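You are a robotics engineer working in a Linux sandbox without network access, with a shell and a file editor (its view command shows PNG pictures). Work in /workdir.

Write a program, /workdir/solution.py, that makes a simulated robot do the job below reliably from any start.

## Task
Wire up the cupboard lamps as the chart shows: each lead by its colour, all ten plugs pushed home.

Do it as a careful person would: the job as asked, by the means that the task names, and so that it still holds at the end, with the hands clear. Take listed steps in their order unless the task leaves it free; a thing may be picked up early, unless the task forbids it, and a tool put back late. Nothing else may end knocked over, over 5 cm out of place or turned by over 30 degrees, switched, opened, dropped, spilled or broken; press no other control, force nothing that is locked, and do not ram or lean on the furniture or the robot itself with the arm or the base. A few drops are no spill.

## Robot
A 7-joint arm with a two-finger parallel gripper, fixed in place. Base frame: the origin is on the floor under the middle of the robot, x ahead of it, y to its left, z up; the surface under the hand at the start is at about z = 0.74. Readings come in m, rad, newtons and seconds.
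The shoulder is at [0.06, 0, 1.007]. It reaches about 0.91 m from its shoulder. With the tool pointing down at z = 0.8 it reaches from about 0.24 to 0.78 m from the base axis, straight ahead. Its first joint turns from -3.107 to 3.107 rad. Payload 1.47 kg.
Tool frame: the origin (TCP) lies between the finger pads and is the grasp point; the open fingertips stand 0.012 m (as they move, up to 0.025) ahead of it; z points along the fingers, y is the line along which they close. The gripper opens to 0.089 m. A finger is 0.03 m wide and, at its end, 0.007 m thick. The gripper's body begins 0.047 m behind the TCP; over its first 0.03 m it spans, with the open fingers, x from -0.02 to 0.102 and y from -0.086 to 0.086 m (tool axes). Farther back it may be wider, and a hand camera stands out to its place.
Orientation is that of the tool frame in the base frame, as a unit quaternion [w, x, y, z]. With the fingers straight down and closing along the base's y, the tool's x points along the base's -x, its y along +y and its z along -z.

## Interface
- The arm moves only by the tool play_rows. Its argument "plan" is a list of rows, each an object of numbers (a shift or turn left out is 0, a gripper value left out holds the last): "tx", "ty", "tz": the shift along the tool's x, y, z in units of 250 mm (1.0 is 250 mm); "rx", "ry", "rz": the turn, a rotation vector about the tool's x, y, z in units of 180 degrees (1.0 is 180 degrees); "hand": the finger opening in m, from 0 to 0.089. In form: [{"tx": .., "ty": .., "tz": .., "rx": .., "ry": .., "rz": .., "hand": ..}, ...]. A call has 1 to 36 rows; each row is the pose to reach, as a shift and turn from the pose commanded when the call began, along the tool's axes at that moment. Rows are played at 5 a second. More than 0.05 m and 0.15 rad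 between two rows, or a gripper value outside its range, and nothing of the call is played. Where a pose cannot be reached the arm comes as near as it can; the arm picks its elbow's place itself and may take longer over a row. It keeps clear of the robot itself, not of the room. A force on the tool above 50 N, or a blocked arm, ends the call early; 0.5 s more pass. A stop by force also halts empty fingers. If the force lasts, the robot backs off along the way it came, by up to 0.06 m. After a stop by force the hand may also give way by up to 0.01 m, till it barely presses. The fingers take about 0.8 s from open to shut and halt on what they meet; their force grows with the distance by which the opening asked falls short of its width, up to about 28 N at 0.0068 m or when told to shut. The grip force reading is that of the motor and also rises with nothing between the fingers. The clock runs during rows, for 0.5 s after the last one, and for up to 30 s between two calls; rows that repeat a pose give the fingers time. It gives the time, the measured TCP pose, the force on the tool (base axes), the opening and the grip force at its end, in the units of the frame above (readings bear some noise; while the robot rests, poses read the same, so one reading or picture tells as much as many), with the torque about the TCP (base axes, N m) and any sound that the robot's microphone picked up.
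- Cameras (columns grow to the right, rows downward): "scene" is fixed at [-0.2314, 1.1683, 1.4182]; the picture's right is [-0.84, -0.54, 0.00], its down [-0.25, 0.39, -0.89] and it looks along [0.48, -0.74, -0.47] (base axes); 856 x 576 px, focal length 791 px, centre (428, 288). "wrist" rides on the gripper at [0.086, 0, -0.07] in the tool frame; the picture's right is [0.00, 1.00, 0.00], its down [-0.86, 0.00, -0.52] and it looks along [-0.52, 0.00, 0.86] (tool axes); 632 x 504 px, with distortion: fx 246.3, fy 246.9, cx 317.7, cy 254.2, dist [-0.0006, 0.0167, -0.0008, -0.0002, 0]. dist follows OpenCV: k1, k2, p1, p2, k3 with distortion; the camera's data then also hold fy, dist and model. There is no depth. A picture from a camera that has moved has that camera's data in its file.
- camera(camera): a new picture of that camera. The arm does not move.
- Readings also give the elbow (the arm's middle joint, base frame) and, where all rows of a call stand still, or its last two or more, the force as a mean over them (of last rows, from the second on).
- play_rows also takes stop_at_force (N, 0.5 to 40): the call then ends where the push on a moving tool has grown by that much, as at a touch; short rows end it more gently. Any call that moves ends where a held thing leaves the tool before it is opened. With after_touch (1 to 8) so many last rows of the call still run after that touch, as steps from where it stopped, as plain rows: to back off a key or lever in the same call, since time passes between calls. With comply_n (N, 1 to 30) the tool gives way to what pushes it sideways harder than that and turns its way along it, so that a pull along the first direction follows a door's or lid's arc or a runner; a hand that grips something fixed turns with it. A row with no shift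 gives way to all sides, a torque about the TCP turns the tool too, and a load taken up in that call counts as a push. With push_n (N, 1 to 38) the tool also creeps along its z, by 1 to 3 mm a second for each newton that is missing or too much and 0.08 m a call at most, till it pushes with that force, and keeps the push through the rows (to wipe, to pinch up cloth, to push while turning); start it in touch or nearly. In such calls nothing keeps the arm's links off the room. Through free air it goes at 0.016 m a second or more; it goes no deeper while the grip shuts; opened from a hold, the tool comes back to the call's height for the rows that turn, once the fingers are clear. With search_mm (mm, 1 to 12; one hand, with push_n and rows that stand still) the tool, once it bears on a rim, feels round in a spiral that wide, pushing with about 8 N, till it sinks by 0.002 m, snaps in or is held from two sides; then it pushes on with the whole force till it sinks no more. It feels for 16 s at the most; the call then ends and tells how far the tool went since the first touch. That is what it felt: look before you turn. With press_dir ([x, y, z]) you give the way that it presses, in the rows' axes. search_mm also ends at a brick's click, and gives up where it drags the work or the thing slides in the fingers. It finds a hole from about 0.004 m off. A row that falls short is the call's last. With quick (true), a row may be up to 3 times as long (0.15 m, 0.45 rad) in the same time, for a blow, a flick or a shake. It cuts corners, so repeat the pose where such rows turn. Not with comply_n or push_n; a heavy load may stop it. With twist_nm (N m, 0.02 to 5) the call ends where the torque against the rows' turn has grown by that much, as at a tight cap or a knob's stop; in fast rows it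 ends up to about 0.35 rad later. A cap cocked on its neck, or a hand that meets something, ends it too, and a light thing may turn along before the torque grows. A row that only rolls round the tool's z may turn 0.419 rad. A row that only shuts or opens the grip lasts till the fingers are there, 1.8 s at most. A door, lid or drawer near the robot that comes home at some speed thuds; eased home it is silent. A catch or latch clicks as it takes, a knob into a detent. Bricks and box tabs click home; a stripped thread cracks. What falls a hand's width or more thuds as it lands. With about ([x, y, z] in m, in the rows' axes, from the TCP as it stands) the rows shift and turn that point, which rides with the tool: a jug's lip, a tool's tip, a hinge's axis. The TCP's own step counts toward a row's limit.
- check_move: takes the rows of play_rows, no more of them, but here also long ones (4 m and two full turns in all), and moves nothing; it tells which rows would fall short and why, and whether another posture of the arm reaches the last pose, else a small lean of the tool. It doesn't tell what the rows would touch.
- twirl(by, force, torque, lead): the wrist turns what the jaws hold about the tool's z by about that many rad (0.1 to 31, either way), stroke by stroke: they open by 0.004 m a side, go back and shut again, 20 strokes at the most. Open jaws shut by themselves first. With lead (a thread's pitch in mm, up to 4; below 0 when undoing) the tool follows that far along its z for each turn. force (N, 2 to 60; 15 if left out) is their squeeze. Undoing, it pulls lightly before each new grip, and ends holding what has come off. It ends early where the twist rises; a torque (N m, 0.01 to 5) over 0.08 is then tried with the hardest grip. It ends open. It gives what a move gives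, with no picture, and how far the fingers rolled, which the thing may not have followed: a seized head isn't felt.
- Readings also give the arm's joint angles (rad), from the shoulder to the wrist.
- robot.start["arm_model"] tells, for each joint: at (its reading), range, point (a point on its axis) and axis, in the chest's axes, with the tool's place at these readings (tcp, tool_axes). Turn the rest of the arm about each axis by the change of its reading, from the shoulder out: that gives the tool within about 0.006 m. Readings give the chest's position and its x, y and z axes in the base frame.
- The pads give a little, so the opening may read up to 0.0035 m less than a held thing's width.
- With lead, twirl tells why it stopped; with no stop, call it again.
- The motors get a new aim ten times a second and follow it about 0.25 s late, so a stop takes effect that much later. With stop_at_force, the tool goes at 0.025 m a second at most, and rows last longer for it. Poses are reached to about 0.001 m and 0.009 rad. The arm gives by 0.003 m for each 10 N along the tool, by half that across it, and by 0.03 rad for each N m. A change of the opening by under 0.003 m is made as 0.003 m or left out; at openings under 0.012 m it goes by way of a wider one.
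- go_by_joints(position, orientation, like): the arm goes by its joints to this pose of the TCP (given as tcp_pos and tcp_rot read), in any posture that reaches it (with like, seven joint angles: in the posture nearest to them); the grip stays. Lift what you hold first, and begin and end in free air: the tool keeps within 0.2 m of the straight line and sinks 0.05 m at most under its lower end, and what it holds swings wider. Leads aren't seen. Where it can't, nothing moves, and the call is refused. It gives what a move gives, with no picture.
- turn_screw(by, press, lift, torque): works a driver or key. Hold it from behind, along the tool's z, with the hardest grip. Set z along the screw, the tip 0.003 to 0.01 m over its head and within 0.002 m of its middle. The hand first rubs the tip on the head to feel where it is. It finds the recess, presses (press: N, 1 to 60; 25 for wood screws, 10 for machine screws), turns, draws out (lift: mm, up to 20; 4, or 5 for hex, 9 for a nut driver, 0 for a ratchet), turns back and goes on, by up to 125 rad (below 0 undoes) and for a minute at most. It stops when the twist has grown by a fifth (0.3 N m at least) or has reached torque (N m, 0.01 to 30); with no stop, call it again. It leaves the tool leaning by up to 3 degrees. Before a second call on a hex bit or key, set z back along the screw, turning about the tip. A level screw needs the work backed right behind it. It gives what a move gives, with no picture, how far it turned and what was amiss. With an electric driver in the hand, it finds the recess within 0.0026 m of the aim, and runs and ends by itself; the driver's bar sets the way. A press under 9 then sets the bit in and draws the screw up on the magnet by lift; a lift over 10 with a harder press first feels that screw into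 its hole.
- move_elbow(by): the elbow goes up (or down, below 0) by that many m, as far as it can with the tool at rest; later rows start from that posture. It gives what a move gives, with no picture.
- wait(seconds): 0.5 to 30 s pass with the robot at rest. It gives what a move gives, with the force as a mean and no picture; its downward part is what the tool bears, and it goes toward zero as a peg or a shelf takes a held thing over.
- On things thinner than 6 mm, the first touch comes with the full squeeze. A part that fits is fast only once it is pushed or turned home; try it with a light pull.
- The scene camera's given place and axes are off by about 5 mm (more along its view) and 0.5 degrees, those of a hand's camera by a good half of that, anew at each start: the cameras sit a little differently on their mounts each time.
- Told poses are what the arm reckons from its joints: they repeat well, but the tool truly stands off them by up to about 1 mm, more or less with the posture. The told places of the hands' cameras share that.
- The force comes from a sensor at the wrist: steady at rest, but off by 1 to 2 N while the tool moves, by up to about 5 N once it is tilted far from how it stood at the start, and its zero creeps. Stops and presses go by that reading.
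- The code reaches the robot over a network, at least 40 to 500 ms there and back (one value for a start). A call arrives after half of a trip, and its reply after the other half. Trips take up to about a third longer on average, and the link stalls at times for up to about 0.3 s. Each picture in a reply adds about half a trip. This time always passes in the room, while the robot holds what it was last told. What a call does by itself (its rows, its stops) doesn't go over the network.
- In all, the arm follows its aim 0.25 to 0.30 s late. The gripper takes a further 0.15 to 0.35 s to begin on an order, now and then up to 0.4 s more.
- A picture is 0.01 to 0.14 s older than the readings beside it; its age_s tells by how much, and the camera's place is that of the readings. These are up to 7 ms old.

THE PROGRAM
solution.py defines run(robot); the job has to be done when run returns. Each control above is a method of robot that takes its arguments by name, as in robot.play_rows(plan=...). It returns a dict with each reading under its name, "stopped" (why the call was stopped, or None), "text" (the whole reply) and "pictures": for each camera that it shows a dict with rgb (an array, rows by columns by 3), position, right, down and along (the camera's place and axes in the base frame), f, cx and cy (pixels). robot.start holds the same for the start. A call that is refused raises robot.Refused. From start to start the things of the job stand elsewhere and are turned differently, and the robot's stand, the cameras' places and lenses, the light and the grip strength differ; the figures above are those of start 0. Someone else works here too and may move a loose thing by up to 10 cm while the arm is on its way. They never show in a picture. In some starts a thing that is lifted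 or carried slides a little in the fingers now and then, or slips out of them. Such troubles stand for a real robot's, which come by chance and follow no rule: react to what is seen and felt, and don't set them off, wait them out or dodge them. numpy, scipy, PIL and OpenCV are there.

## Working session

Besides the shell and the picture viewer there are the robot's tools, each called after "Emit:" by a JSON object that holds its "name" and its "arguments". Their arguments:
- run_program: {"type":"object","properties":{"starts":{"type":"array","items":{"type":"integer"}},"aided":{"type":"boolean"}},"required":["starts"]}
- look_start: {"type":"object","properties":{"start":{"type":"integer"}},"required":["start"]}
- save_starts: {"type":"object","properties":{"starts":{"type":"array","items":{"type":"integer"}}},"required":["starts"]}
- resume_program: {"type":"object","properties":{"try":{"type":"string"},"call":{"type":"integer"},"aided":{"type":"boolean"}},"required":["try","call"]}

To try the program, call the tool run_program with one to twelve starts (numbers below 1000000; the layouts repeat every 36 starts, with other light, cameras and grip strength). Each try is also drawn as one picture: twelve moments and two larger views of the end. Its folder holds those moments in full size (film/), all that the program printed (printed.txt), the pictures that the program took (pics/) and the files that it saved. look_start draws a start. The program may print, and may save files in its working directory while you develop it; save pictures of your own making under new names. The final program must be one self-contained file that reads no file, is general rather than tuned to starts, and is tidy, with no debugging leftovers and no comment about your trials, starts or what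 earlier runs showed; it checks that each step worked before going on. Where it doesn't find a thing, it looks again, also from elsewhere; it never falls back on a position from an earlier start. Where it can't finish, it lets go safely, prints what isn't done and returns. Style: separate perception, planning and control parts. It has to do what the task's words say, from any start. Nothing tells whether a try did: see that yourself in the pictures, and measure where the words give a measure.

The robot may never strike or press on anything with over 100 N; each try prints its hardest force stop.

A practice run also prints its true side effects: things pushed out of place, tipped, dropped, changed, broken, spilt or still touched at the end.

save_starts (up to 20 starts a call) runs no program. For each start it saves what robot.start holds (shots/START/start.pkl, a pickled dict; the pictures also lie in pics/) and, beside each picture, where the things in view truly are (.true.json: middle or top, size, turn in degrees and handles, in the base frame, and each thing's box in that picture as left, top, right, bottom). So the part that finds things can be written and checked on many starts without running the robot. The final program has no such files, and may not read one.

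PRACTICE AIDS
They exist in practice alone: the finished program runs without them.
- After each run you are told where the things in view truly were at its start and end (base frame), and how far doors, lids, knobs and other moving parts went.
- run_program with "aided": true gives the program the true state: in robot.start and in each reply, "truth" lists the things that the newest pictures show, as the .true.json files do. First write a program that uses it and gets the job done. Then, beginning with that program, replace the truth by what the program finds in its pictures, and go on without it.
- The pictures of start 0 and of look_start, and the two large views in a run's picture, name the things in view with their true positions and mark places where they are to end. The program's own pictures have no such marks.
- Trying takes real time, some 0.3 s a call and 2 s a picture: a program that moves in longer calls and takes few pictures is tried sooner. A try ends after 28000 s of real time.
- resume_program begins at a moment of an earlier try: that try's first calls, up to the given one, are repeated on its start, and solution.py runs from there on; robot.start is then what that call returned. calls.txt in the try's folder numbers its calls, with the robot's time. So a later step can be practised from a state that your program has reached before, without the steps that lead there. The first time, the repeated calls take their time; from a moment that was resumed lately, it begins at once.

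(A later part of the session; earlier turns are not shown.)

```bash
cd /workdir; cp -r src dev/bak/src_0320_rewrite; cp dev/bak/src_0130/{00_head.py,50_work.py,80_hand.py} src/; cat src/80_hand.py; cat src/90_job.py
```

```text
# ======================================================================================
# Control: handling plugs
# ======================================================================================

class Mating:
    """Pushes a held plug into a socket or pulls it out, in small steps that keep it free of side loads.

    The arm bends sideways under a push, which would jam the barrel in its hole.
    """

    MOST_PUSH = 40.0  # N
    GIVE = np.array([0.0006, 0.00025, 0.00025])  # m for each newton, along and across the socket
    STRIDE = np.array([0.0015, 0.001, 0.001])
    ENGAGED = 0.0025  # a barrel that is this deep has passed the socket's mouth

    def __init__(self, arm, seat, held):
        self.arm, self.seat, self.held = arm, seat, held
        self.rest, self.snaps = arm.force, arm.snaps

    def depth(self):
        """How far the barrel's tip is beyond the socket's face."""
        return self.seat.into(self.arm.pose.out(self.held.p))[0] + PLUG_TIP - PLUG_FRONT

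    def load(self):
        """The force on the plug, in the socket's axes."""
        return (self.arm.force - self.rest) @ self.seat.R

    def steer(self, push):
        """One step towards pushing with this force, straight and square."""
        arm = self.arm
        shift = np.clip(self.GIVE * (self.load() + [push, 0, 0]), -self.STRIDE, self.STRIDE)
        tilt = turn_between(arm.pose.R, self.seat.R @ self.held.R.T)
        tip = self.held.out([PLUG_TIP, 0, 0])
        arm.nudge(arm.aim.offset(tip, 0.6 * tilt).offset(-tip).shifted(self.seat.R @ shift))
        if not arm.holding():
            raise Setback("the plug slipped out of the fingers at its socket")

    def enter(self):
        """Press lightly, so that the socket's mouth leads the barrel in; tells whether it did."""
        stalls = 0
        for _ in range(14):
            before = self.depth()
            self.steer(7.0)
            stalls = stalls + 1 if self.depth() < before + 0.0002 else 0
            if self.depth() > self.ENGAGED or stalls == 4:
                break
        return self.depth() > self.ENGAGED

    def push_home(self):
        """Push ever harder till the plug snaps in, then on to its stop; tells whether it snapped."""
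        for _ in range(32):
            if self.arm.snaps > self.snaps:
                firm = min(max(6.0 - self.load()[0], 18.0), self.MOST_PUSH + 2)
                for _ in range(4):
                    self.steer(firm)
                return True
            push, depth = -self.load()[0], self.depth()
            if push > self.MOST_PUSH or depth > 0.0135 or (push > 18 and depth < self.ENGAGED):
                break
            self.steer(self.MOST_PUSH + 3)
        return False

    def pull(self, most):
        """Pull with up to this force; tells whether the plug came out."""
        self.relax()
        for _ in range(36):
            self.steer(-most - 2)
            if self.depth() < -0.001:
                return True
            if self.load()[0] > most:
                break
        return False

    def relax(self):
        """Take the load off the plug."""
        if np.linalg.norm(self.load()) > 2.5:
            self.arm.move(self.arm.pose, speed=0.02, free=False)
        for _ in range(4):
            if np.linalg.norm(self.load()) > 2.5:
                self.steer(0.0)
        self.arm.aim = self.arm.pose


class Hand:
    """Takes, carries, inserts and lets go of one plug at a time."""

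    SNAG = 12.0  # N; more than this on the way means that the cord is caught
    SWAY = 0.016  # how far a tug on a pinched cord takes the chart from its place
    MOST_STROKES = 5  # to and fro with one grip, for the cord creeps out of the fingers

    def __init__(self, eyes):
        self.eyes, self.arm, self.bench = eyes, eyes.arm, eyes.bench
        self.held = None  # the held plug's frame in the tool frame
        self.trail = []  # the tool poses that it has come through since it was gripped

    def approach(self, plug, others, sockets):
        """Look at a lying plug from close by and from just above; returns its grasp."""
        arm, eyes = self.arm, self.eyes
        yaw = heading(plug.frame.R[:, 0])
        view = eyes.look(plug.frame.p + UP * 0.17, plug.frame.p, [yaw, yaw + 0.3, yaw - 0.3])
        views, taken = [view] if view else [], np.zeros((0, 3))
        for hovering in (False, True):
            if views:
                plug = self._recognise(views, plug)
                taken = TableMap(views[:1], plug.frame, (-0.04, 0.03), (-0.03, 0.03), -0.004).taken()
            grasp = plan_grasp(arm.kinematics, self.bench, plug.frame, taken, others, sockets)
            if grasp is None:
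                raise Setback(f"there is no room to take the {plug.colour} plug")
            if hovering:
                return grasp
            if not eyes.travel(grasp.hover()):
                raise Setback(f"the {plug.colour} plug is out of reach")
            views.append(eyes.snap())

    @staticmethod
    def _recognise(views, plug):
        found = identify_plug(views, plug.colour, plug.frame, trust=0.3)
        latest = agreement(views[-1:], found.colour, found.frame)
        if found.colour != plug.colour or found.match < 0.55 or latest < 0.45:
            raise Setback(f"the {plug.colour} plug is not where it was")
        return found

    def grip(self, grasp):
        """Come down round a plug from its hovering pose and close the fingers."""
        arm = self.arm
        arm.move(grasp.hover(), grasp.tool.offset((0, 0, -0.025)), speed=0.08)
        arm.move(grasp.tool, speed=0.015, stop_at_force=5, free=False)
        if np.linalg.norm(arm.pose.p - grasp.tool.p) > 0.004:
            raise Setback("the fingers met something above the plug")
        along, _, down = arm.pose.into(grasp.tool.out(grasp.held.p))
        self.held, self.trail = Frame(np.array([along, 0.0, down]), grasp.held.R), [arm.aim]
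        arm.grip(0.0)
        if not arm.holding():
            raise Setback("the fingers did not close on the plug")

    def grip_in_socket(self, grasp, seat):
        """Grip a plug that is in its socket, without straining it; returns its mating."""
        mating = Mating(self.arm, seat, grasp.held)
        self.grip(grasp)
        mating.relax()
        return mating

    def carry(self, *poses, careful=False):
        """Move the held plug through tool poses; a careful move stops if the cord catches."""
        for pose in poses:
            options = {"stop_at_force": self.SNAG} if careful else {"gently": True}
            arrived = self.arm.move(pose, speed=0.1, turn_rate=0.5, **options)
            if not self.arm.holding():
                raise Setback("the plug slipped out of the fingers")
            if not arrived:
                raise Snag("the lead could not be moved on")
            self.trail.append(pose)

    def lift(self):
        self.carry(self.arm.aim.offset((0, 0, -HOVER)), careful=True)

    def grip_cord(self, grasp):
        """Come down astride a cord till a finger is on the table, and close the fingers."""
        arm = self.arm
        if not self.eyes.travel(grasp.hover()):
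            raise Setback("the pinched cord is out of reach")
        arm.move(grasp.tool.offset((0, 0, -0.02)), speed=0.08)
        arm.move(grasp.tool, speed=0.015, stop_at_force=3, free=False)
        if np.linalg.norm(arm.pose.p - grasp.tool.p) > 0.005:
            raise Setback("the fingers met something above the cord")
        arm.move(grasp.tool, hand=0.0, free=False)
        arm.grip(0.0)
        self.held = grasp.held
        arm.move(grasp.tool.offset((0, 0, -0.015)), speed=0.025)
        if not arm.holding_cord():
            raise Setback("the fingers did not close on the cord")

    def draw_cord(self, pose):
        if not self.arm.move(pose, speed=0.025, stop_at_force=self.SNAG):
            raise Setback("the pinched cord could not be moved")

    def rock(self, rocking):
        """Tug a pinched cord both ways a few times, or till the chart stays behind; tells whether it came along at all."""
        self.eyes.travel(self.arm.kinematics.tool)
        at_rest = self.eyes.watch_chart()
        self.grip_cord(rocking.grasp)
        shift = drift = self.bench.chart_at_first.into(self.bench.chart.p)[0]
        slack_steps = Counter()
        for tug in rocking.tugs * self.MOST_STROKES:
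            goal = max(self.SWAY, tug.way * shift + self.SWAY / 2)
            for step in range(slack_steps[tug.way], len(tug.poses)):
                self.draw_cord(tug.poses[step])
                seen = chart_shift(at_rest, self.eyes.watch_chart())
                if seen is None or abs(drift + seen) > 3 * self.SWAY:
                    raise Setback("the chart is hidden or is being dragged away")
                shift = drift + seen
                if tug.way * shift > goal:
                    slack_steps[tug.way] = max(step - 2, 0)
                    break
            else:
                break
        self.draw_cord(tug.rest)
        self.let_go()
        return bool(slack_steps)

    def insert(self, seat):
        """Bring the plug into its socket; tells whether it is "home", "stuck" on the way in, or still "out"."""
        mouth = before_seat(seat, self.held, 0.0125, 0.0)
        self.carry(before_seat(seat, self.held, height=0.0), careful=True)
        self.arm.move(mouth, speed=0.01, stop_at_force=6)
        mating = Mating(self.arm, seat, self.held)
        for searching in (False, True):
            if searching:
                self.arm.move(mouth, speed=0.01, stop_at_force=6)
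                self.arm.feel_for_hole(seat.R[:, 0])
            if (searching or mating.enter()) and mating.push_home():
                mating.relax()
                return "home"
            if not mating.pull(6.0):
                mating.relax()
                return "stuck"
        self.back_off(seat)
        return "out"

    def back_off(self, seat):
        self.arm.move(before_seat(seat, self.held, STANDOFF + 0.006, 0.0), speed=0.025, stop_at_force=self.SNAG)

    def let_go(self):
        """Open the fingers and draw them back."""
        self.arm.grip(OPENING)
        self.arm.move(self.arm.aim.offset((0, 0, -HOVER)), speed=0.08)
        self.held, self.trail = None, []

    def put_down(self, tool):
        """Lower the held plug to this tool pose, or till it bears on something, and let go."""
        self.arm.move(raised(tool, self.arm.aim.p[2]), speed=0.1, stop_at_force=self.SNAG)
        self.arm.move(tool.shifted(UP * 0.0005), speed=0.025, stop_at_force=4, free=False)
        self.let_go()

    def free_itself(self):
        """After a setback: take a held plug back the way it came, and leave the hand open and clear."""
        if self.held is not None and self.arm.holding():
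            for pose in self.trail[:0:-1]:
                if not self.arm.move(pose, speed=0.1, turn_rate=0.5, stop_at_force=self.SNAG):
                    break
            self.put_down(self.trail[0])
        elif self.held is not None or self.arm.aim.p[2] < TABLE_Z + 0.07:
            self.let_go()


# ======================================================================================
# Control: the job
# ======================================================================================

class Job:
    """Looks over the bench, does the next thing that is needed, and so on till all is wired."""

    MOST_STEPS, MOST_KNOCKS = 32, 3
    PATIENCE = 4  # setbacks with one lead before the others get their turn
    PROUD = 0.003  # a plug that stands out farther than this is surely not home

    def __init__(self, robot):
        self.arm = Arm(robot)
        self.eyes = Eyes(self.arm)
        self.hand = Hand(self.eyes)
        self.bench, self.kinematics = self.eyes.bench, self.arm.kinematics
        self.wiring = {}
        self.home = set()  # the sockets whose plugs have been pushed home
        self.front = None  # the latest map of the table in front of the rail
        self.at_work = []  # the leads that the present step is about
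        self.setbacks = Counter()  # for each lead
        self.in_a_row = 0  # setbacks since the last step that worked
        self.misses = []  # the plugs, as they lay, that could not be taken to a socket
        self.unpinched = set()  # the leads that pass under the chart's foot but do not drag it

    def run(self):
        try:
            self.eyes.survey()
            self.wiring = self.eyes.read_chart()
            self.work()
        except Setback as setback:
            print(f"Stopping: {setback}.")
        self.eyes.withdraw()
        undone = [socket for socket in SOCKETS if socket not in self.home]
        print(f"Not done: no plug is home in {', '.join(undone)}." if undone else "All ten plugs are home.")

    def work(self):
        for _ in range(self.MOST_STEPS):
            try:
                if not self.step():
                    return
                self.in_a_row = 0
            except Setback as setback:
                print(f"Setback with {', '.join(self.at_work)}: {setback}.")
                self.setbacks.update(self.at_work)
                self.in_a_row += 1
                if isinstance(setback, Snag):  # the pull may have eased the lead's other plug
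                    self.home.difference_update(self.wiring[self.at_work[0]])
                self.hand.free_itself()
            if self.arm.knocks >= self.MOST_KNOCKS:
                raise Setback("the arm keeps meeting something that it does not see")

    def leads_to_do(self):
        """The leads that are not done yet; one that keeps giving trouble waits for the others."""
        rounds = {colour: self.setbacks[colour] // self.PATIENCE
                  for colour in COLOURS if not self.home.issuperset(self.wiring[colour])}
        return [colour for colour in rounds if rounds[colour] == min(rounds.values())]

    def step(self):
        """Look, and do the next thing; tells whether there was anything to do."""
        shift = (0.0, 0.06, -0.06)[self.in_a_row % 3]
        self.at_work = self.leads_to_do()
        self.front = self.eyes.map_front(shift)
        gaps = self.check_sockets()
        self.at_work = self.leads_to_do()
        if not self.at_work:
            return False
        plugged = self.bench.plugged
        begun = sorted((socket for socket in plugged if plugged[socket] in self.at_work), key=self.home.__contains__)
        if begun and begun[0] not in self.home:
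            self.at_work = [plugged[begun[0]]]
            mend = self.unplug if self.in_a_row % 4 == 3 else self.press_home
            mend(begun[0], gaps[begun[0]])
            return True
        loose = Counter(COLOURS * 2) - Counter(plugged.values())
        plugs = find_plugs(self.front, loose)
        chooser, plug = self.choose(plugs, self.front, most_misses=2)
        if plug is None and len(begun) < len(self.at_work):
            back = self.eyes.map_back(shift)
            behind = find_plugs(back, loose - Counter(plug.colour for plug in plugs))
            plugs += behind
            if self.free_pinched_cord(back, plugs, {plug.colour for plug in behind}):
                return True
            chooser, plug = self.choose(plugs, back, most_misses=np.inf)
        if plug is not None:
            self.plug_in(chooser, plug)
        elif begun and self.in_a_row:
            self.at_work = [plugged[begun[0]]]
            self.unplug(begun[0], gaps[begun[0]])
        else:
            raise Setback("no plug that can be taken is in sight")
        return True

    def check_sockets(self):
        """See that the plugs are still in their sockets; returns how far each stands out."""
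        gaps = {socket: socket_gap(self.front.views, self.bench, socket) for socket in self.bench.plugged}
        for socket, gap in gaps.items():
            if gap is None or gap > self.PROUD or socket not in self.home:
                gap = gaps[socket] = self.eyes.inspect_socket(socket)
            if gap is None:
                del self.bench.plugged[socket]
            if gap is None or gap > self.PROUD:
                self.home.discard(socket)
        return gaps

    def times_missed(self, plug):
        return sum(miss.colour == plug.colour and np.linalg.norm(miss.frame.p - plug.frame.p) < 0.02 for miss in self.misses)

    def choose(self, plugs, table_map, most_misses):
        """The plug to take next (or None) with the chooser that picked it."""
        candidates = [plug for plug in plugs if plug.colour in self.at_work and self.times_missed(plug) <= most_misses]
        chooser = Chooser(self.kinematics, self.bench, self.wiring, self.front, plugs)
        return chooser, chooser.choose(candidates, table_map.taken(), self.times_missed)

    def free_pinched_cord(self, table_map, plugs, colours):
        """If the chart pinches a cord of one of these colours, work that cord loose; tells whether there was one."""
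        for colour in sorted(colours.intersection(self.at_work) - self.unpinched):
            pinch = find_pinch(table_map.views, self.bench.chart, colour, plugs)
            if pinch is not None:
                self.at_work = [colour]
                rocking = plan_rocking(self.kinematics, self.bench, pinch)
                if rocking is None:
                    raise Setback("the pinched cord is out of reach")
                if not self.hand.rock(rocking):
                    self.unpinched.add(colour)
                return True
        return False

    def plug_in(self, chooser, plug):
        """Take a loose plug to its socket and insert it; one that won't go in is put down, to be taken afresh."""
        hand = self.hand
        self.at_work = [plug.colour]
        self.misses.append(plug)
        hand.grip(hand.approach(plug, chooser.plugs, chooser.free_sockets(plug.colour)))
        hand.lift()
        route = chooser.route(plug, self.arm.aim, hand.held)
        if route is None:
            raise Setback("there is no way to the socket with this grip")
        hand.carry(*route.wary, careful=True)
        hand.carry(*route.free)
        self.misses.pop()
        self.bench.plugged[route.socket] = plug.colour
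        outcome = hand.insert(route.seat)
        if outcome == "out":
            self.park(route.socket)
            raise Setback(f"the plug did not find the hole of {route.socket}")
        hand.let_go()
        if outcome == "stuck":
            raise Setback(f"the plug did not go all the way into {route.socket}")
        self.home.add(route.socket)

    def park(self, socket):
        """Lay the held plug down near the socket that it has come out of."""
        taken = self.front.taken(but=self.bench.plugged.pop(socket))
        self.hand.put_down(plan_parking(self.kinematics, self.bench, socket, self.hand.held, taken))

    def regrip(self, socket, gap):
        """Grip the plug that is in a socket."""
        plan = plan_regrip(self.kinematics, self.bench, socket, gap)
        if plan is None or not self.eyes.travel(plan[0].hover()):
            raise Setback(f"the plug in {socket} is out of reach")
        return self.hand.grip_in_socket(*plan)

    def press_home(self, socket, gap):
        """Push home a plug that is part way in."""
        mating = self.regrip(socket, gap)
        snapped = mating.push_home()
        firm = -mating.load()[0] > 25
        mating.relax()
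        self.hand.let_go()
        if not snapped:
            gap = self.eyes.inspect_socket(socket)
            if not firm or gap is None or gap > 0.002:
                raise Setback(f"the plug in {socket} did not go home")
        self.home.add(socket)

    def unplug(self, socket, gap):
        """Take a plug out again, so that its lead can be laid afresh."""
        mating = self.regrip(socket, gap)
        self.home.discard(socket)
        self.misses = [miss for miss in self.misses if miss.colour != self.bench.plugged[socket]]
        came_out = mating.pull(Mating.MOST_PUSH)
        mating.relax()
        if not came_out:
            self.hand.let_go()
            raise Setback(f"the plug in {socket} did not come out")
        self.hand.back_off(mating.seat)
        self.park(socket)


def run(robot):
    Job(robot).run()
```

```bash
cd /workdir; cat src/50_work.py; sed -n 175,246p src/30_plugs.py
```

```text
# ======================================================================================
# Planning: grasps, the order of work and where loose ends are laid
# ======================================================================================

STANDOFF = 0.016  # how far from home a plug waits in front of its socket
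CARRY = 0.04  # how far above the sockets it is carried
HOVER = 0.055  # how far the hand stands back from a grasp
BEND = 0.035  # radius with which a cord droops
FOREARM = 0.15  # how far the forearm bulges from the line through the elbow and the wrist
LEANS = [(0, 0), (0.18, 0), (0.32, 0), (0, 0.13), (0, -0.13), (0.2, 0.15), (0.2, -0.15), (0, 0.24), (0, -0.24),
         (-0.2, 0), (0.32, 0.24), (0.32, -0.24), (-0.2, 0.24), (-0.2, -0.24), (0.5, 0), (-0.4, 0)]  # pitch, roll


@dataclass
class Grasp:
    tool: Frame  # where the jaws close
    held: Frame  # the plug in the tool's frame
    cost: float  # of its lean

    def hover(self):
        return self.tool.offset((0, 0, -HOVER))


@dataclass
class Landing:
    socket: str  # for the lead's first plug
    frame: Frame  # where its second plug is laid
    cost: float


@dataclass
class Route:
    """How a held plug gets to its socket: tool poses on which its cord may catch, and those that follow."""
    socket: str
    seat: Frame
    wary: list
    free: list


@dataclass
class Tug:
    poses: list  # in which a pinched cord is drawn ever farther
    way: float  # 1 if that drags the chart to its right, -1 to its left
    rest: Frame  # where the cord is laid down, if this tug is the last


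@dataclass
class Rocking:
    """How a pinched cord is worked loose."""
    grasp: Grasp
    tugs: tuple


def fingertips():
    """The corners of the fingertips, open and shut on a plug."""
    return np.array([(x, side * (opening / 2 + out), fingertip_z(opening)) for x in (-0.015, 0.015)
                     for side in (-1, 1) for opening in (OPENING, 2 * PLUG_HALF) for out in (0, 0.007)])


def grasp_pose(frame, pitch, roll, floor):
    """The tool pose and the held plug's frame, with the fingers `floor` above the plug's underside.

    The fingers stay behind the plug's front, so that it can go all the way home.
    """
    yaw = heading(frame.R[:, 0])
    plug = Frame(frame.p, turn([0, 0, yaw]) @ turn([roll, 0, 0]))
    axes = tool_axes(yaw, roll, pitch)
    behind = 0.006 + 0.03 * max(0.0, -pitch)
    tool = Frame(plug.out([-behind, 0, 0]) - axes[:, 2] * fingertip_z(OPENING), axes)
    lowest = tool.out(fingertips())[:, 2].min()
    tool = tool.shifted(plug.R[:, 2] * (frame.p[2] - PLUG_HALF + floor - lowest) / np.cos(roll))
    return tool, tool.inverse() @ plug


def clutter(frame, taken):
    """The area (cm²) that other things take where the fingers come down beside a plug."""
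    along, across, _ = frame.into(taken).T
    return (between(along, -0.023, 0.011) & between(np.abs(across), 0.0095, 0.0195)).sum() * (100 * TableMap.STEP) ** 2


def before_seat(seat, held, back=STANDOFF, height=CARRY):
    """The tool pose with the held plug this far in front of and above its seat."""
    return seat.offset((-back, 0, 0)).shifted(UP * height) @ held.inverse()


def plan_insertion(kinematics, bench, socket, held):
    """The plug's frame when home, rolled as far as the arm's reach needs; None if it is out of reach."""
    for roll in (0, 0.12, -0.12, 0.24, -0.24, 0.36, -0.36, 0.5, -0.5):
        seat = bench.seat(socket).offset(rotvec=(roll, 0, 0))
        if all(kinematics.solve(pose) is not None for pose in (before_seat(seat, held, -0.004, 0.0), before_seat(seat, held))):
            return seat
    return None


def plan_grasp(kinematics, bench, frame, taken, others, sockets):
    """The most upright grasp of a lying plug that has room and that reaches one of the sockets, or None.

    The fingers stop above any cord that lies beside the plug, unless their lean would leave them too little of it.
    """
    floor = 0.0045 if clutter(frame, taken) > 0.12 else 0.0
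    boxes = [plug_box(other.frame) for other in others if np.linalg.norm(other.frame.p - frame.p) > 0.008]
    for pitch, roll in LEANS:
        tool, held = grasp_pose(frame, pitch, roll, max(floor - 0.006 * abs(pitch) - 0.012 * abs(roll), 0.001))
        grasp = Grasp(tool, held, 3 * abs(pitch) + 10 * abs(roll))
        way = [tool, tool.offset((0, 0, -0.025)), grasp.hover()]
        if (clearance(way, bench.boxes()) > 0.002 and clearance(way, boxes) > 0.0005
                and all(kinematics.solve(pose) is not None for pose in way[::2])
                and any(plan_insertion(kinematics, bench, socket, held) for socket in sockets)):
            return grasp
    return None


def plan_regrip(kinematics, bench, socket, gap):
    """The grasp of a plug that stands out of its socket by the gap, and that plug's frame when home; or None."""
    for pitch in (0.0, 0.18, 0.32):
        _, held = grasp_pose(bench.seat(socket), pitch, 0.0, 0.001)
        seat = plan_insertion(kinematics, bench, socket, held)
        if seat is not None:
            return Grasp(seat.offset((-gap, 0, 0)) @ held.inverse(), held, pitch), seat
    return None


def loop_distance(bench, colour, sockets, point):
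    """How far a point lies from the curve in which a lead will hang between its sockets."""
    a, b = sorted(SOCKETS[socket] for socket in sockets)
    cord, span = LEAD_LENGTH[colour] + 2 * PLUG_TAIL, b - a
    sag = 0.5 * np.sqrt(max(cord ** 2 - span ** 2, 0.0))
    angles = np.linspace(0, np.pi, 40)
    curve = np.c_[a + span * (1 - np.cos(angles)) / 2, -0.038 - 0.7 * sag * np.sin(angles)]
    return np.linalg.norm(bench.rail.into(point)[:2] - curve, axis=1).min()


def room_around(frame, taken):
    """How far the nearest other thing is from a plug lying here."""
    return plug_box(frame).distance(np.c_[taken[:, :2], np.full(len(taken), frame.p[2])]).min(initial=1.0)


def plan_landings(kinematics, bench, colour, sockets, taken, others):
    """The best places for a lead's second plug to wait in, while its first is in a socket.

    They have room, and the wrist can turn the plug from there to its socket the short way round.
    """
    options = []
    for (first, second), angle in product((sockets, sockets[::-1]), np.radians(np.arange(3, 62, 3))):
        side = np.sign(SOCKETS[second] - SOCKETS[first])

        def lying(root, slack, straightening):
            way, axis = (np.array([side * np.cos(a), -np.sin(a), 0]) for a in (angle, angle - straightening))
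            place = np.array([SOCKETS[first], -root, PLUG_HALF]) + way * (LEAD_LENGTH[colour] - slack)
            return bench.rail.offset(place, (0, 0, heading(axis)))

        laid, settled = lying(0.05, 0.04, 0.0), lying(0.072, 0.066, 0.2)  # the cord's bend at the socket shifts it
        rooms = np.array([room_around(settled, taken), -bench.rail.into(laid.p)[1] - 0.05,
                          bench.table_margin(settled.p) - 0.02])
        if rooms[1:].min() > 0.01:
            crowd = sum(np.exp(-plug_box(settled).distance(other.frame.p) / 0.025) for other in others)
            roll = heading(bench.rail.R[:, 1]) - side * (np.pi / 2 + angle) - kinematics.bearing(laid.p)
            cost = np.exp(-rooms / 0.022).sum() + 3 * crowd + ramp(abs(roll), 2.8, 3.1)
            options.append((cost, first, second, laid, settled))
    landings = []
    for cost, first, second, laid, settled in sorted(options, key=lambda option: option[0]):
        if sum(landing.socket == first for landing in landings) < 4:
            grasp = plan_grasp(kinematics, bench, settled, taken[:0], [], [second])
            if grasp is not None and grasp.cost < 1.5:
                landings.append(Landing(first, laid, cost + 0.3 * grasp.cost))
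    return sorted(landings, key=lambda landing: landing.cost)


def hanging(colour, spot, yaw, pitch):
    """The frame of a held plug when the tip of the lead's other plug hangs at the spot."""
    back = -PLUG_TAIL * np.cos(pitch) + BEND * (1 - np.sin(pitch))
    drop = LEAD_LENGTH[colour] - PLUG_TAIL * np.sin(pitch) + BEND * (np.cos(pitch) + pitch - np.pi / 2)
    level = Frame(spot, turn([0, 0, yaw]))
    return level.offset((back, 0, drop), (0, -pitch, 0))


def passable(kinematics, bench, *way):
    """Whether the hand can go through these poses, clear of what stands on the bench."""
    poses = [pose for a, b in zip(way, way[1:]) for pose in kinematics.blend(a, b, np.linspace(1, 0.2, 5))]
    return all(kinematics.solve(pose) is not None for pose in poses) and clearance(poses, bench.boxes()) > 0.008


def forearm_has_room(kinematics, bench, *way):
    """Whether the elbow and the wrist, which swing wide on a long way, keep the forearm off the walls."""
    places = kinematics.follow([pose for a, b in zip(way, way[1:]) for pose in kinematics.blend(a, b, np.linspace(0, 1, 15))])
    return min(wall.distance(places).min() for wall in bench.walls()) > FOREARM


def plan_rocking(kinematics, bench, pinch):
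    """How to walk a pinched cord along the chart's foot and out at its corner; or None.

    A steady pull only drags the chart. So the cord is taken close by, and tugged by turns up and beyond the corner
    and low and away from it.
    """
    chart, half, side, along = bench.chart, CHART_WIDTH / 2, np.sign(pinch.along), abs(pinch.along)
    tips = Frame(np.array([0, 0, fingertip_z(OPENING)]), FINGERS_DOWN)

    def leaning(frame, lean):
        """The tool pose with the fingertips at this frame, leaning away from the robot."""
        return Frame(frame.p, turn(-lean * turn(UP * kinematics.bearing(frame.p))[:, 1]) @ frame.R) @ tips.inverse()

    def stroke(origin, lines):
        """Tool poses along the first of these lines of places that the hand can follow, coming from the origin."""
        for line, lean in product(lines, (0.0, 0.15, 0.3, 0.45, 0.6)):
            poses = [leaning(chart.offset((side * x, y, z), UP * np.pi * (side < 0)), lean) for x, y, z in line]
            if passable(kinematics, bench, origin, poses[0], poses[-1], origin):
                return poses
        return None

    ranges = [np.arange(0.0, most, 0.011) for most in (0.24, 0.2, 0.16, 0.12)]
    for aside, lean, spot in product((0.0, 0.006), (0.0, 0.12, 0.24), pinch.cord):
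        grasp = Grasp(leaning(spot.shifted(UP * 0.009 * lean - chart.R[:, 1] * aside), lean), tips, lean)
        if kinematics.solve(grasp.tool) is None or clearance([grasp.tool], bench.boxes()) < 0.0:
            continue
        length = np.linalg.norm(spot.p - chart.out([pinch.along, 0, 0]))
        high = stroke(grasp.hover(), [[(along + 0.6 * length + step, -0.005, 0.8 * length - 0.01) for step in steps]
                                      for steps in ranges])
        low = high and stroke(high[0], [[(along - length - step, -0.033, 0.02) for step in steps] for steps in ranges[1:]])
        beyond = low and stroke(high[-1], [[(half + 0.05, y, 0.012)] for y in (-0.03, -0.015, 0.0)])
        before = beyond and stroke(low[-1], [[(along - 0.9 * length, y, 0.012)] for y in (-0.055, -0.045, -0.033)])
        if before:
            return Rocking(grasp, (Tug(high, side, beyond[0]), Tug(low, -side, before[0])))
    return None


def plan_lay(kinematics, bench, colour, start, held, tail, landings):
    """The route that lifts a lead clear, moves it over a landing and lays it out towards its socket; or None.

    `tail` is where its other plug lies, if that is known.
    """
    free = partial(passable, kinematics, bench)
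    behind_rail = tail is None or max(bench.rail.into(start.p)[1], bench.rail.into(tail)[1]) > 0
    if tail is None:
        tail = (start @ held).out([-LEAD_LENGTH[colour] / 2, 0, 0])
    along, depth, _ = bench.rail.into((2 * start.p + tail) / 3)
    if bench.rail.into(start.p)[1] > 0:
        origin = bench.rail.out([along, RAIL_DEPTH[1] + 0.04, 0.1])
    else:
        origin = bench.rail.out([along, np.clip(depth, bench.top[0][1] + 0.09, -0.08), 0.1 if behind_rail else 0.04])
    inward = unit((kinematics.shoulder - start.p) * [1, 1, 0])
    rises = [start.shifted(UP * up + inward * near) for near, up in product((0.0, 0.03), (0.05, 0.12))]
    rises += [Frame(rises[-1].p, tool_axes(kinematics.bearing(start.p), 0, 0.7))]
    rises = [rise for rise in rises if free(start, rise)]
    for landing in landings:
        seat = plan_insertion(kinematics, bench, landing.socket, held)
        spot = landing.frame.out([PLUG_TIP, 0, 0])
        stages = [origin, np.r_[spot[:2], origin[2]], spot]
        yaws = (heading(-landing.frame.R[:, 0]), heading(bench.rail.R[:, 1]), kinematics.bearing(spot), None)
        for pitch, yaw in product((0, 0.5, 0.9, 1.3), yaws if seat else ()):
            hangs = [hanging(colour, stage, kinematics.bearing(stage) if yaw is None else yaw, pitch) @ held.inverse()
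                     for stage in stages]
            if kinematics.solve(hangs[0]) is not None and free(*hangs, before_seat(seat, held)):
                rise = next((rise for rise in rises if free(rise, hangs[0])), None)
                if rise is not None and forearm_has_room(kinematics, bench, start, rise, *hangs, before_seat(seat, held)):
                    return Route(landing.socket, seat, [rise, hangs[0]], [*hangs[1:], before_seat(seat, held)])
    return None


def plan_carry(kinematics, bench, socket, start, held):
    """The route of a lead's second plug to its socket, or None."""
    seat = plan_insertion(kinematics, bench, socket, held)
    if seat is None:
        return None
    goal = before_seat(seat, held)
    return Route(socket, seat, [raised(start, goal.p[2]), goal], [])


def plan_parking(kinematics, bench, socket, held, taken):
    """The tool pose at which a held plug lies on the table near a socket, with as much room as may be."""
    options = []
    for shift, depth in product(np.arange(-0.06, 0.061, 0.015), np.arange(0.055, 0.13, 0.015)):
        frame = bench.rail.offset((SOCKETS[socket] + shift, -depth, PLUG_HALF), (0, 0, np.pi / 2))
        tool = frame @ held.inverse()
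        awkward = clearance([tool], bench.boxes()) < 0.004 or kinematics.solve(tool) is None
        cost = np.exp(-room_around(frame, taken) / 0.015) + 3 * np.hypot(shift, depth - 0.07) + 10 * awkward
        options.append((cost, tool))
    return min(options, key=lambda option: option[0])[1]


class Chooser:
    """Picks the plug to take next, from those in sight, and plans its route."""

    def __init__(self, kinematics, bench, wiring, front, plugs):
        self.kinematics, self.bench, self.wiring, self.front, self.plugs = kinematics, bench, wiring, front, plugs
        self.planned = {}  # colour: landings

    def free_sockets(self, colour):
        return [socket for socket in self.wiring[colour] if socket not in self.bench.plugged]

    def landings(self, colour):
        if colour not in self.planned:
            others, taken = [plug for plug in self.plugs if plug.colour != colour], self.front.taken(but=colour)
            self.planned[colour] = plan_landings(self.kinematics, self.bench, colour, self.wiring[colour], taken, others)
        return self.planned[colour]

    def route(self, plug, start, held):
        """The route of this plug, lifted to the tool pose `start`; or None."""
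        sockets = self.free_sockets(plug.colour)
        if len(sockets) == 1:
            return plan_carry(self.kinematics, self.bench, sockets[0], start, held)
        tail = next((other.frame.p for other in self.plugs if other.colour == plug.colour and other is not plug), None)
        return plan_lay(self.kinematics, self.bench, plug.colour, start, held, tail, self.landings(plug.colour))

    def covers(self, colour, plug):
        """Whether a plug of another lead lies under the curve in which this lead hangs when it is done."""
        return plug.colour != colour and loop_distance(self.bench, colour, self.wiring[colour], plug.frame.p) < 0.025

    def choose(self, candidates, taken, misses):
        """Begun leads come first, then short ones that have room to be laid and that will cover no plug that is needed.

        Of a lead's two plugs, the one that lies more open and that allows the more upright grasp is taken.
        """
        grasps = [(plug, plan_grasp(self.kinematics, self.bench, plug.frame, taken, self.plugs, self.free_sockets(plug.colour)))
                  for plug in candidates]
        grasps = [(plug, grasp) for plug, grasp in grasps if grasp is not None]
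        done = [colour for colour in COLOURS if not self.free_sockets(colour)]

        def easiest(colour, after):
            """The cost of the best grasp of a lead once another is done."""
            return min((grasp.cost for plug, grasp in grasps if plug.colour == colour and not self.covers(after, plug)), default=6)

        ranked = []
        for plug, grasp in grasps:
            colour = plug.colour
            cost = (grasp.cost - easiest(colour, colour) + 2 * min(clutter(plug.frame, taken), 1.5) + 3 * misses(plug)
                    + 10 * max(0.72 - plug.match, 0.0) + 8 * any(self.covers(lead, plug) for lead in done))
            if len(self.free_sockets(colour)) == 2:
                if not self.landings(colour):
                    continue
                cost += (20 * LEAD_LENGTH[colour] + 2 * self.landings(colour)[0].cost
                         + 2 * sum(self.covers(colour, other) for other in self.plugs)
                         + sum(easiest(lead, colour) - easiest(lead, lead) for lead in COLOURS))
            ranked.append((cost, plug, grasp))
        for _, plug, grasp in sorted(ranked, key=lambda option: option[0]):
            if self.route(plug, grasp.hover(), grasp.held) is not None:
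                return plug
        return None
            along, across = np.abs(x * np.cos(angle) + y * np.sin(angle)), np.abs(y * np.cos(angle) - x * np.sin(angle))
            body, beside = (along < 0.014) & (across < 0.0055), (along < 0.018) & between(across, 0.0085, 0.012)
            kernel = body / body.sum() - 0.6 * beside / beside.sum()
            scores.append(cv2.filter2D(self.layers[colour], -1, kernel.astype(np.float32)))
        best, turned = np.max(scores, axis=0), np.argmax(scores, axis=0)
        best = best + 0.02 * blur(best, 3)
        peaks = np.argwhere((best == maximum_filter(best, 11)) & (best > 0.52))
        peaks = sorted(map(tuple, peaks), key=lambda peak: -best[peak])
        return [Frame(np.r_[self.points[peak][:2], TABLE_Z + PLUG_HALF], self.frame.R @ turn([0, 0, angles[turned[peak]]]))
                for peak in peaks]


def find_plugs(table_map, loose):
    """The plugs on the map; `loose` tells how many of each colour are not in a socket."""
    plugs = []
    for colour in sorted({"black" if colour == "grey" else colour for colour in loose if loose[colour]}):
        for guess in table_map.plug_guesses(colour)[:12]:
            views = sorted(table_map.views, key=lambda view: np.linalg.norm(view.camera.p - guess.p))[:3]
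            plugs.append(identify_plug(views, colour, guess))
    distinct = []
    for plug in sorted(plugs, key=lambda plug: -plug.match):
        if (plug.match > 0.5 and sum(other.colour == plug.colour for other in distinct) < loose[plug.colour]
                and all(plug_box(other.frame).distance(plug.frame.p) > 0.002 for other in distinct)):
            distinct.append(plug)
    return distinct


def find_pinch(views, chart, colour, plugs):
    """Where the chart pinches the cord of this colour; None if it doesn't.

    To reach a plug that is not in front of the chart, the cord must cross the line of its foot: beside it or under it.
    """
    images, masks = [view.cord_evidence(colour) for view in views], [view.open_sight for view in views]

    def cord_at(xs, ys):
        """The cord's foremost place (chart frame) at each of these x where it shows."""
        shows = mosaic(views, images, masks, grid(chart, xs, ys, 0.002))[0][..., 0] > 0.4
        return np.c_[xs, ys[shows.argmax(axis=0)] + 0.001][shows.any(axis=0)]

    half, foot = CHART_WIDTH / 2, np.array([-0.004, -0.003])
    depths = [chart.into(plug.frame.p)[1] for plug in plugs if plug.colour == colour]
    blocked = [side for side in (-1, 1)
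               if len(depths) < 2 or not len(cord_at(side * np.arange(half + 0.005, half + 0.35, 0.001), foot))]
    touches = [x for side in blocked for x, _ in cord_at(side * np.arange(0.0, half, 0.001), foot)]
    if sum(depth < 0 for depth in depths) >= len(blocked) or not touches:
        return None
    along = max(touches, key=abs)
    line = cord_at(along - np.sign(along) * np.arange(0.07, 0.24, 0.01), np.arange(-0.09, -0.002, 0.001))
    return Pinch(along, [chart.offset((*place, 0), (0, 0, heading(last - onward)))
                         for last, place, onward in zip(line, line[2:], line[4:])])


def gap_by_edges(view, seat):
    """Roughly how far a plug stands out from its seat, by the two end edges of its top."""
    xs, gaps = np.arange(-0.028, 0.018, 0.00025), np.arange(-0.002, PLUG_TIP - PLUG_FRONT, 0.00025)
    top = view.sample(np.log(view.rgb + 12.0), grid(seat, xs, np.linspace(-0.0055, 0.0055, 12), PLUG_HALF))
    edges = np.sqrt(np.linalg.norm(np.gradient(top, axis=1), axis=2).mean(axis=0))
    return gaps[np.argmax(sum(np.interp(end - gaps, xs, edges) for end in (PLUG_FRONT, -PLUG_FRONT)))]


def socket_gap(views, bench, socket):
    """How far the plug in a socket stands out from home; None if no plug of its colour shows there.

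    The outline tells it more finely than the edges, unless something on the table beneath leads it astray.
    """
    seat, colour = bench.seat(socket), bench.plugged[socket]
    views = sorted(views, key=lambda view: np.linalg.norm(view.camera.p - seat.p))[:2]
    rough = gap_by_edges(views[0], seat)
    plug = fit_plug(views, colour, seat.offset((-rough, 0, 0)), (0.005, 0.0005, 0.0005, 0.1, 0.01, 0.01))
    fine = -seat.into(plug.frame.p)[0]
    gap = max(fine if abs(fine - rough) < 0.003 else rough, 0.0)
    return gap if agreement(views, colour, seat.offset((-gap, 0, 0))) > 0.4 else None
```

```bash
cd /workdir; grep -n "def rock" -A48 runs/033_start77/solution.py | head -120; grep -n "def plan_rocking" -A40 runs/033_start77/solution.py | head -60; ls runs | tail -50
```

```text
1763:    def rock(self, rocking):
1764-        """Tug a pinched cord both ways till the chart stays behind; tells whether it came along at all."""
1765-        self.eyes.travel(self.arm.kinematics.tool)
1766-        at_rest = self.eyes.watch_chart()
1767-        self.grip_cord(rocking.grasp)
1768-        shift = drift = self.bench.chart_at_first.into(self.bench.chart.p)[0]
1769-        slack_steps = Counter()
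1770-        for tug in rocking.tugs * self.MOST_STROKES:
1771-            goal = max(self.SWAY, tug.way * shift + self.SWAY / 2)
1772-            for step in range(slack_steps[tug.way], len(tug.poses)):
1773-                self.draw_cord(tug.poses[step])
1774-                seen = chart_shift(at_rest, self.eyes.watch_chart())
1775-                if seen is None or abs(drift + seen) > 3 * self.SWAY:
1776-                    raise Setback("the chart is hidden or is being dragged away")
1777-                shift = drift + seen
1778-                if tug.way * shift > goal:
1779-                    slack_steps[tug.way] = max(step - 2, 0)
1780-                    break
1781-            else:
1782-                break
1783-        self.draw_cord(tug.rest)
1784-        self.let_go()
1785-        return bool(slack_steps)
1786-
1787-    def insert(self, seat):
1788-        """Bring the plug into its socket; tells whether it is "home", "stuck" on the way in, or still "out"."""
1789-        mouth = before_seat(seat, self.held, 0.0125, 0.0)
1790-        self.carry(before_seat(seat, self.held, height=0.0), careful=True)
1791-        self.arm.move(mouth, speed=0.01, stop_at_force=6)
1792-        mating = Mating(self.arm, seat, self.held)
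1793-        for searching in (False, True):
1794-            if searching:
1795-                self.arm.move(mouth, speed=0.01, stop_at_force=6)
1796-                self.arm.feel_for_hole(seat.R[:, 0])
1797-            if (searching or mating.enter()) and mating.push_home():
1798-                mating.relax()
1799-                return "home"
1800-            if not mating.pull(6.0):
1801-                mating.relax()
1802-                return "stuck"
1803-        self.back_off(seat)
1804-        return "out"
1805-
1806-    def back_off(self, seat):
1807-        self.arm.move(before_seat(seat, self.held, STANDOFF + 0.006, 0.0), speed=0.025, stop_at_force=self.SNAG)
1808-
1809-    def let_go(self):
1810-        """Open the fingers and draw them back."""
1811-        self.arm.grip(OPENING)
1165:def plan_rocking(kinematics, bench, pinch):
1166-    """How to walk a pinched cord along the chart's foot and out at its corner; or None.
1167-
1168-    A steady pull only drags the chart. So the cord is taken close by, and tugged by turns up and beyond the corner
1169-    and low and away from it.
1170-    """
1171-    chart, half, side, along = bench.chart, CHART_WIDTH / 2, np.sign(pinch.along), abs(pinch.along)
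1172-    tips = Frame(np.array([0, 0, fingertip_z(OPENING)]), FINGERS_DOWN)
1173-
1174-    def leaning(frame, lean):
1175-        """The tool pose with the fingertips at this frame, leaning away from the robot."""
1176-        return Frame(frame.p, turn(-lean * turn(UP * kinematics.bearing(frame.p))[:, 1]) @ frame.R) @ tips.inverse()
1177-
1178-    def stroke(origin, lines):
1179-        """Tool poses along the first of these lines of places that the hand can follow, coming from the origin."""
1180-        for line, lean in product(lines, (0.0, 0.15, 0.3, 0.45, 0.6)):
1181-            poses = [leaning(chart.offset((side * x, y, z), UP * np.pi * (side < 0)), lean) for x, y, z in line]
1182-            if passable(kinematics, bench, origin, poses[0], poses[-1], origin):
1183-                return poses
1184-        return None
1185-
1186-    ranges = [np.arange(0.0, most, 0.011) for most in (0.24, 0.2, 0.16, 0.12)]
1187-    for aside, lean, spot in product((0.0, 0.006), (0.0, 0.12, 0.24), pinch.cord):
1188-        grasp = Grasp(leaning(spot.shifted(UP * 0.009 * lean - chart.R[:, 1] * aside), lean), tips, lean)
1189-        if kinematics.solve(grasp.tool) is None or clearance([grasp.tool], bench.boxes()) < 0.0:
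1190-            continue
1191-        length = np.linalg.norm(spot.p - chart.out([pinch.along, 0, 0]))
1192-        high = stroke(grasp.hover(), [[(along + 0.6 * length + step, -0.005, 0.8 * length - 0.01) for step in steps]
1193-                                      for steps in ranges])
1194-        low = high and stroke(high[0], [[(along - length - step, -0.033, 0.02) for step in steps] for steps in ranges[1:]])
1195-        beyond = low and stroke(high[-1], [[(half + 0.05, y, 0.012)] for y in (-0.03, -0.015, 0.0)])
1196-        before = beyond and stroke(low[-1], [[(along - 0.9 * length, y, 0.012)] for y in (-0.055, -0.045, -0.033)])
1197-        if before:
1198-            return Rocking(grasp, (Tug(high, side, beyond[0]), Tug(low, -side, before[0])))
1199-    return None
1200-
1201-
1202-def plan_lay(kinematics, bench, colour, start, held, tail, landings):
1203-    """The route that lifts a lead clear, moves it over a landing and lays it out towards its socket; or None.
1204-
1205-    `tail` is where its other plug lies, if that is known.
030_start5
031_start24
032_start32
032_start41
032_start60
033_start41
033_start68
033_start77
033_start96
034_start218
034_start227
034_start230
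034_start231
034_start232
034_start233
035_start234
035_start235
035_start236
035_start237
035_start238
035_start239
036_start241
036_start242
036_start243
036_start244
036_start245
036_start246
037_start247
037_start249
037_start250
037_start251
037_start275
038_start240
038_start254
038_start283
038_start286
038_start311
038_start347
039_start104
039_start113
039_start41
039_start68
040_start41
040_start60
040_start68
041_start68
042_start68
043_start68
044_start68
045_start68
```

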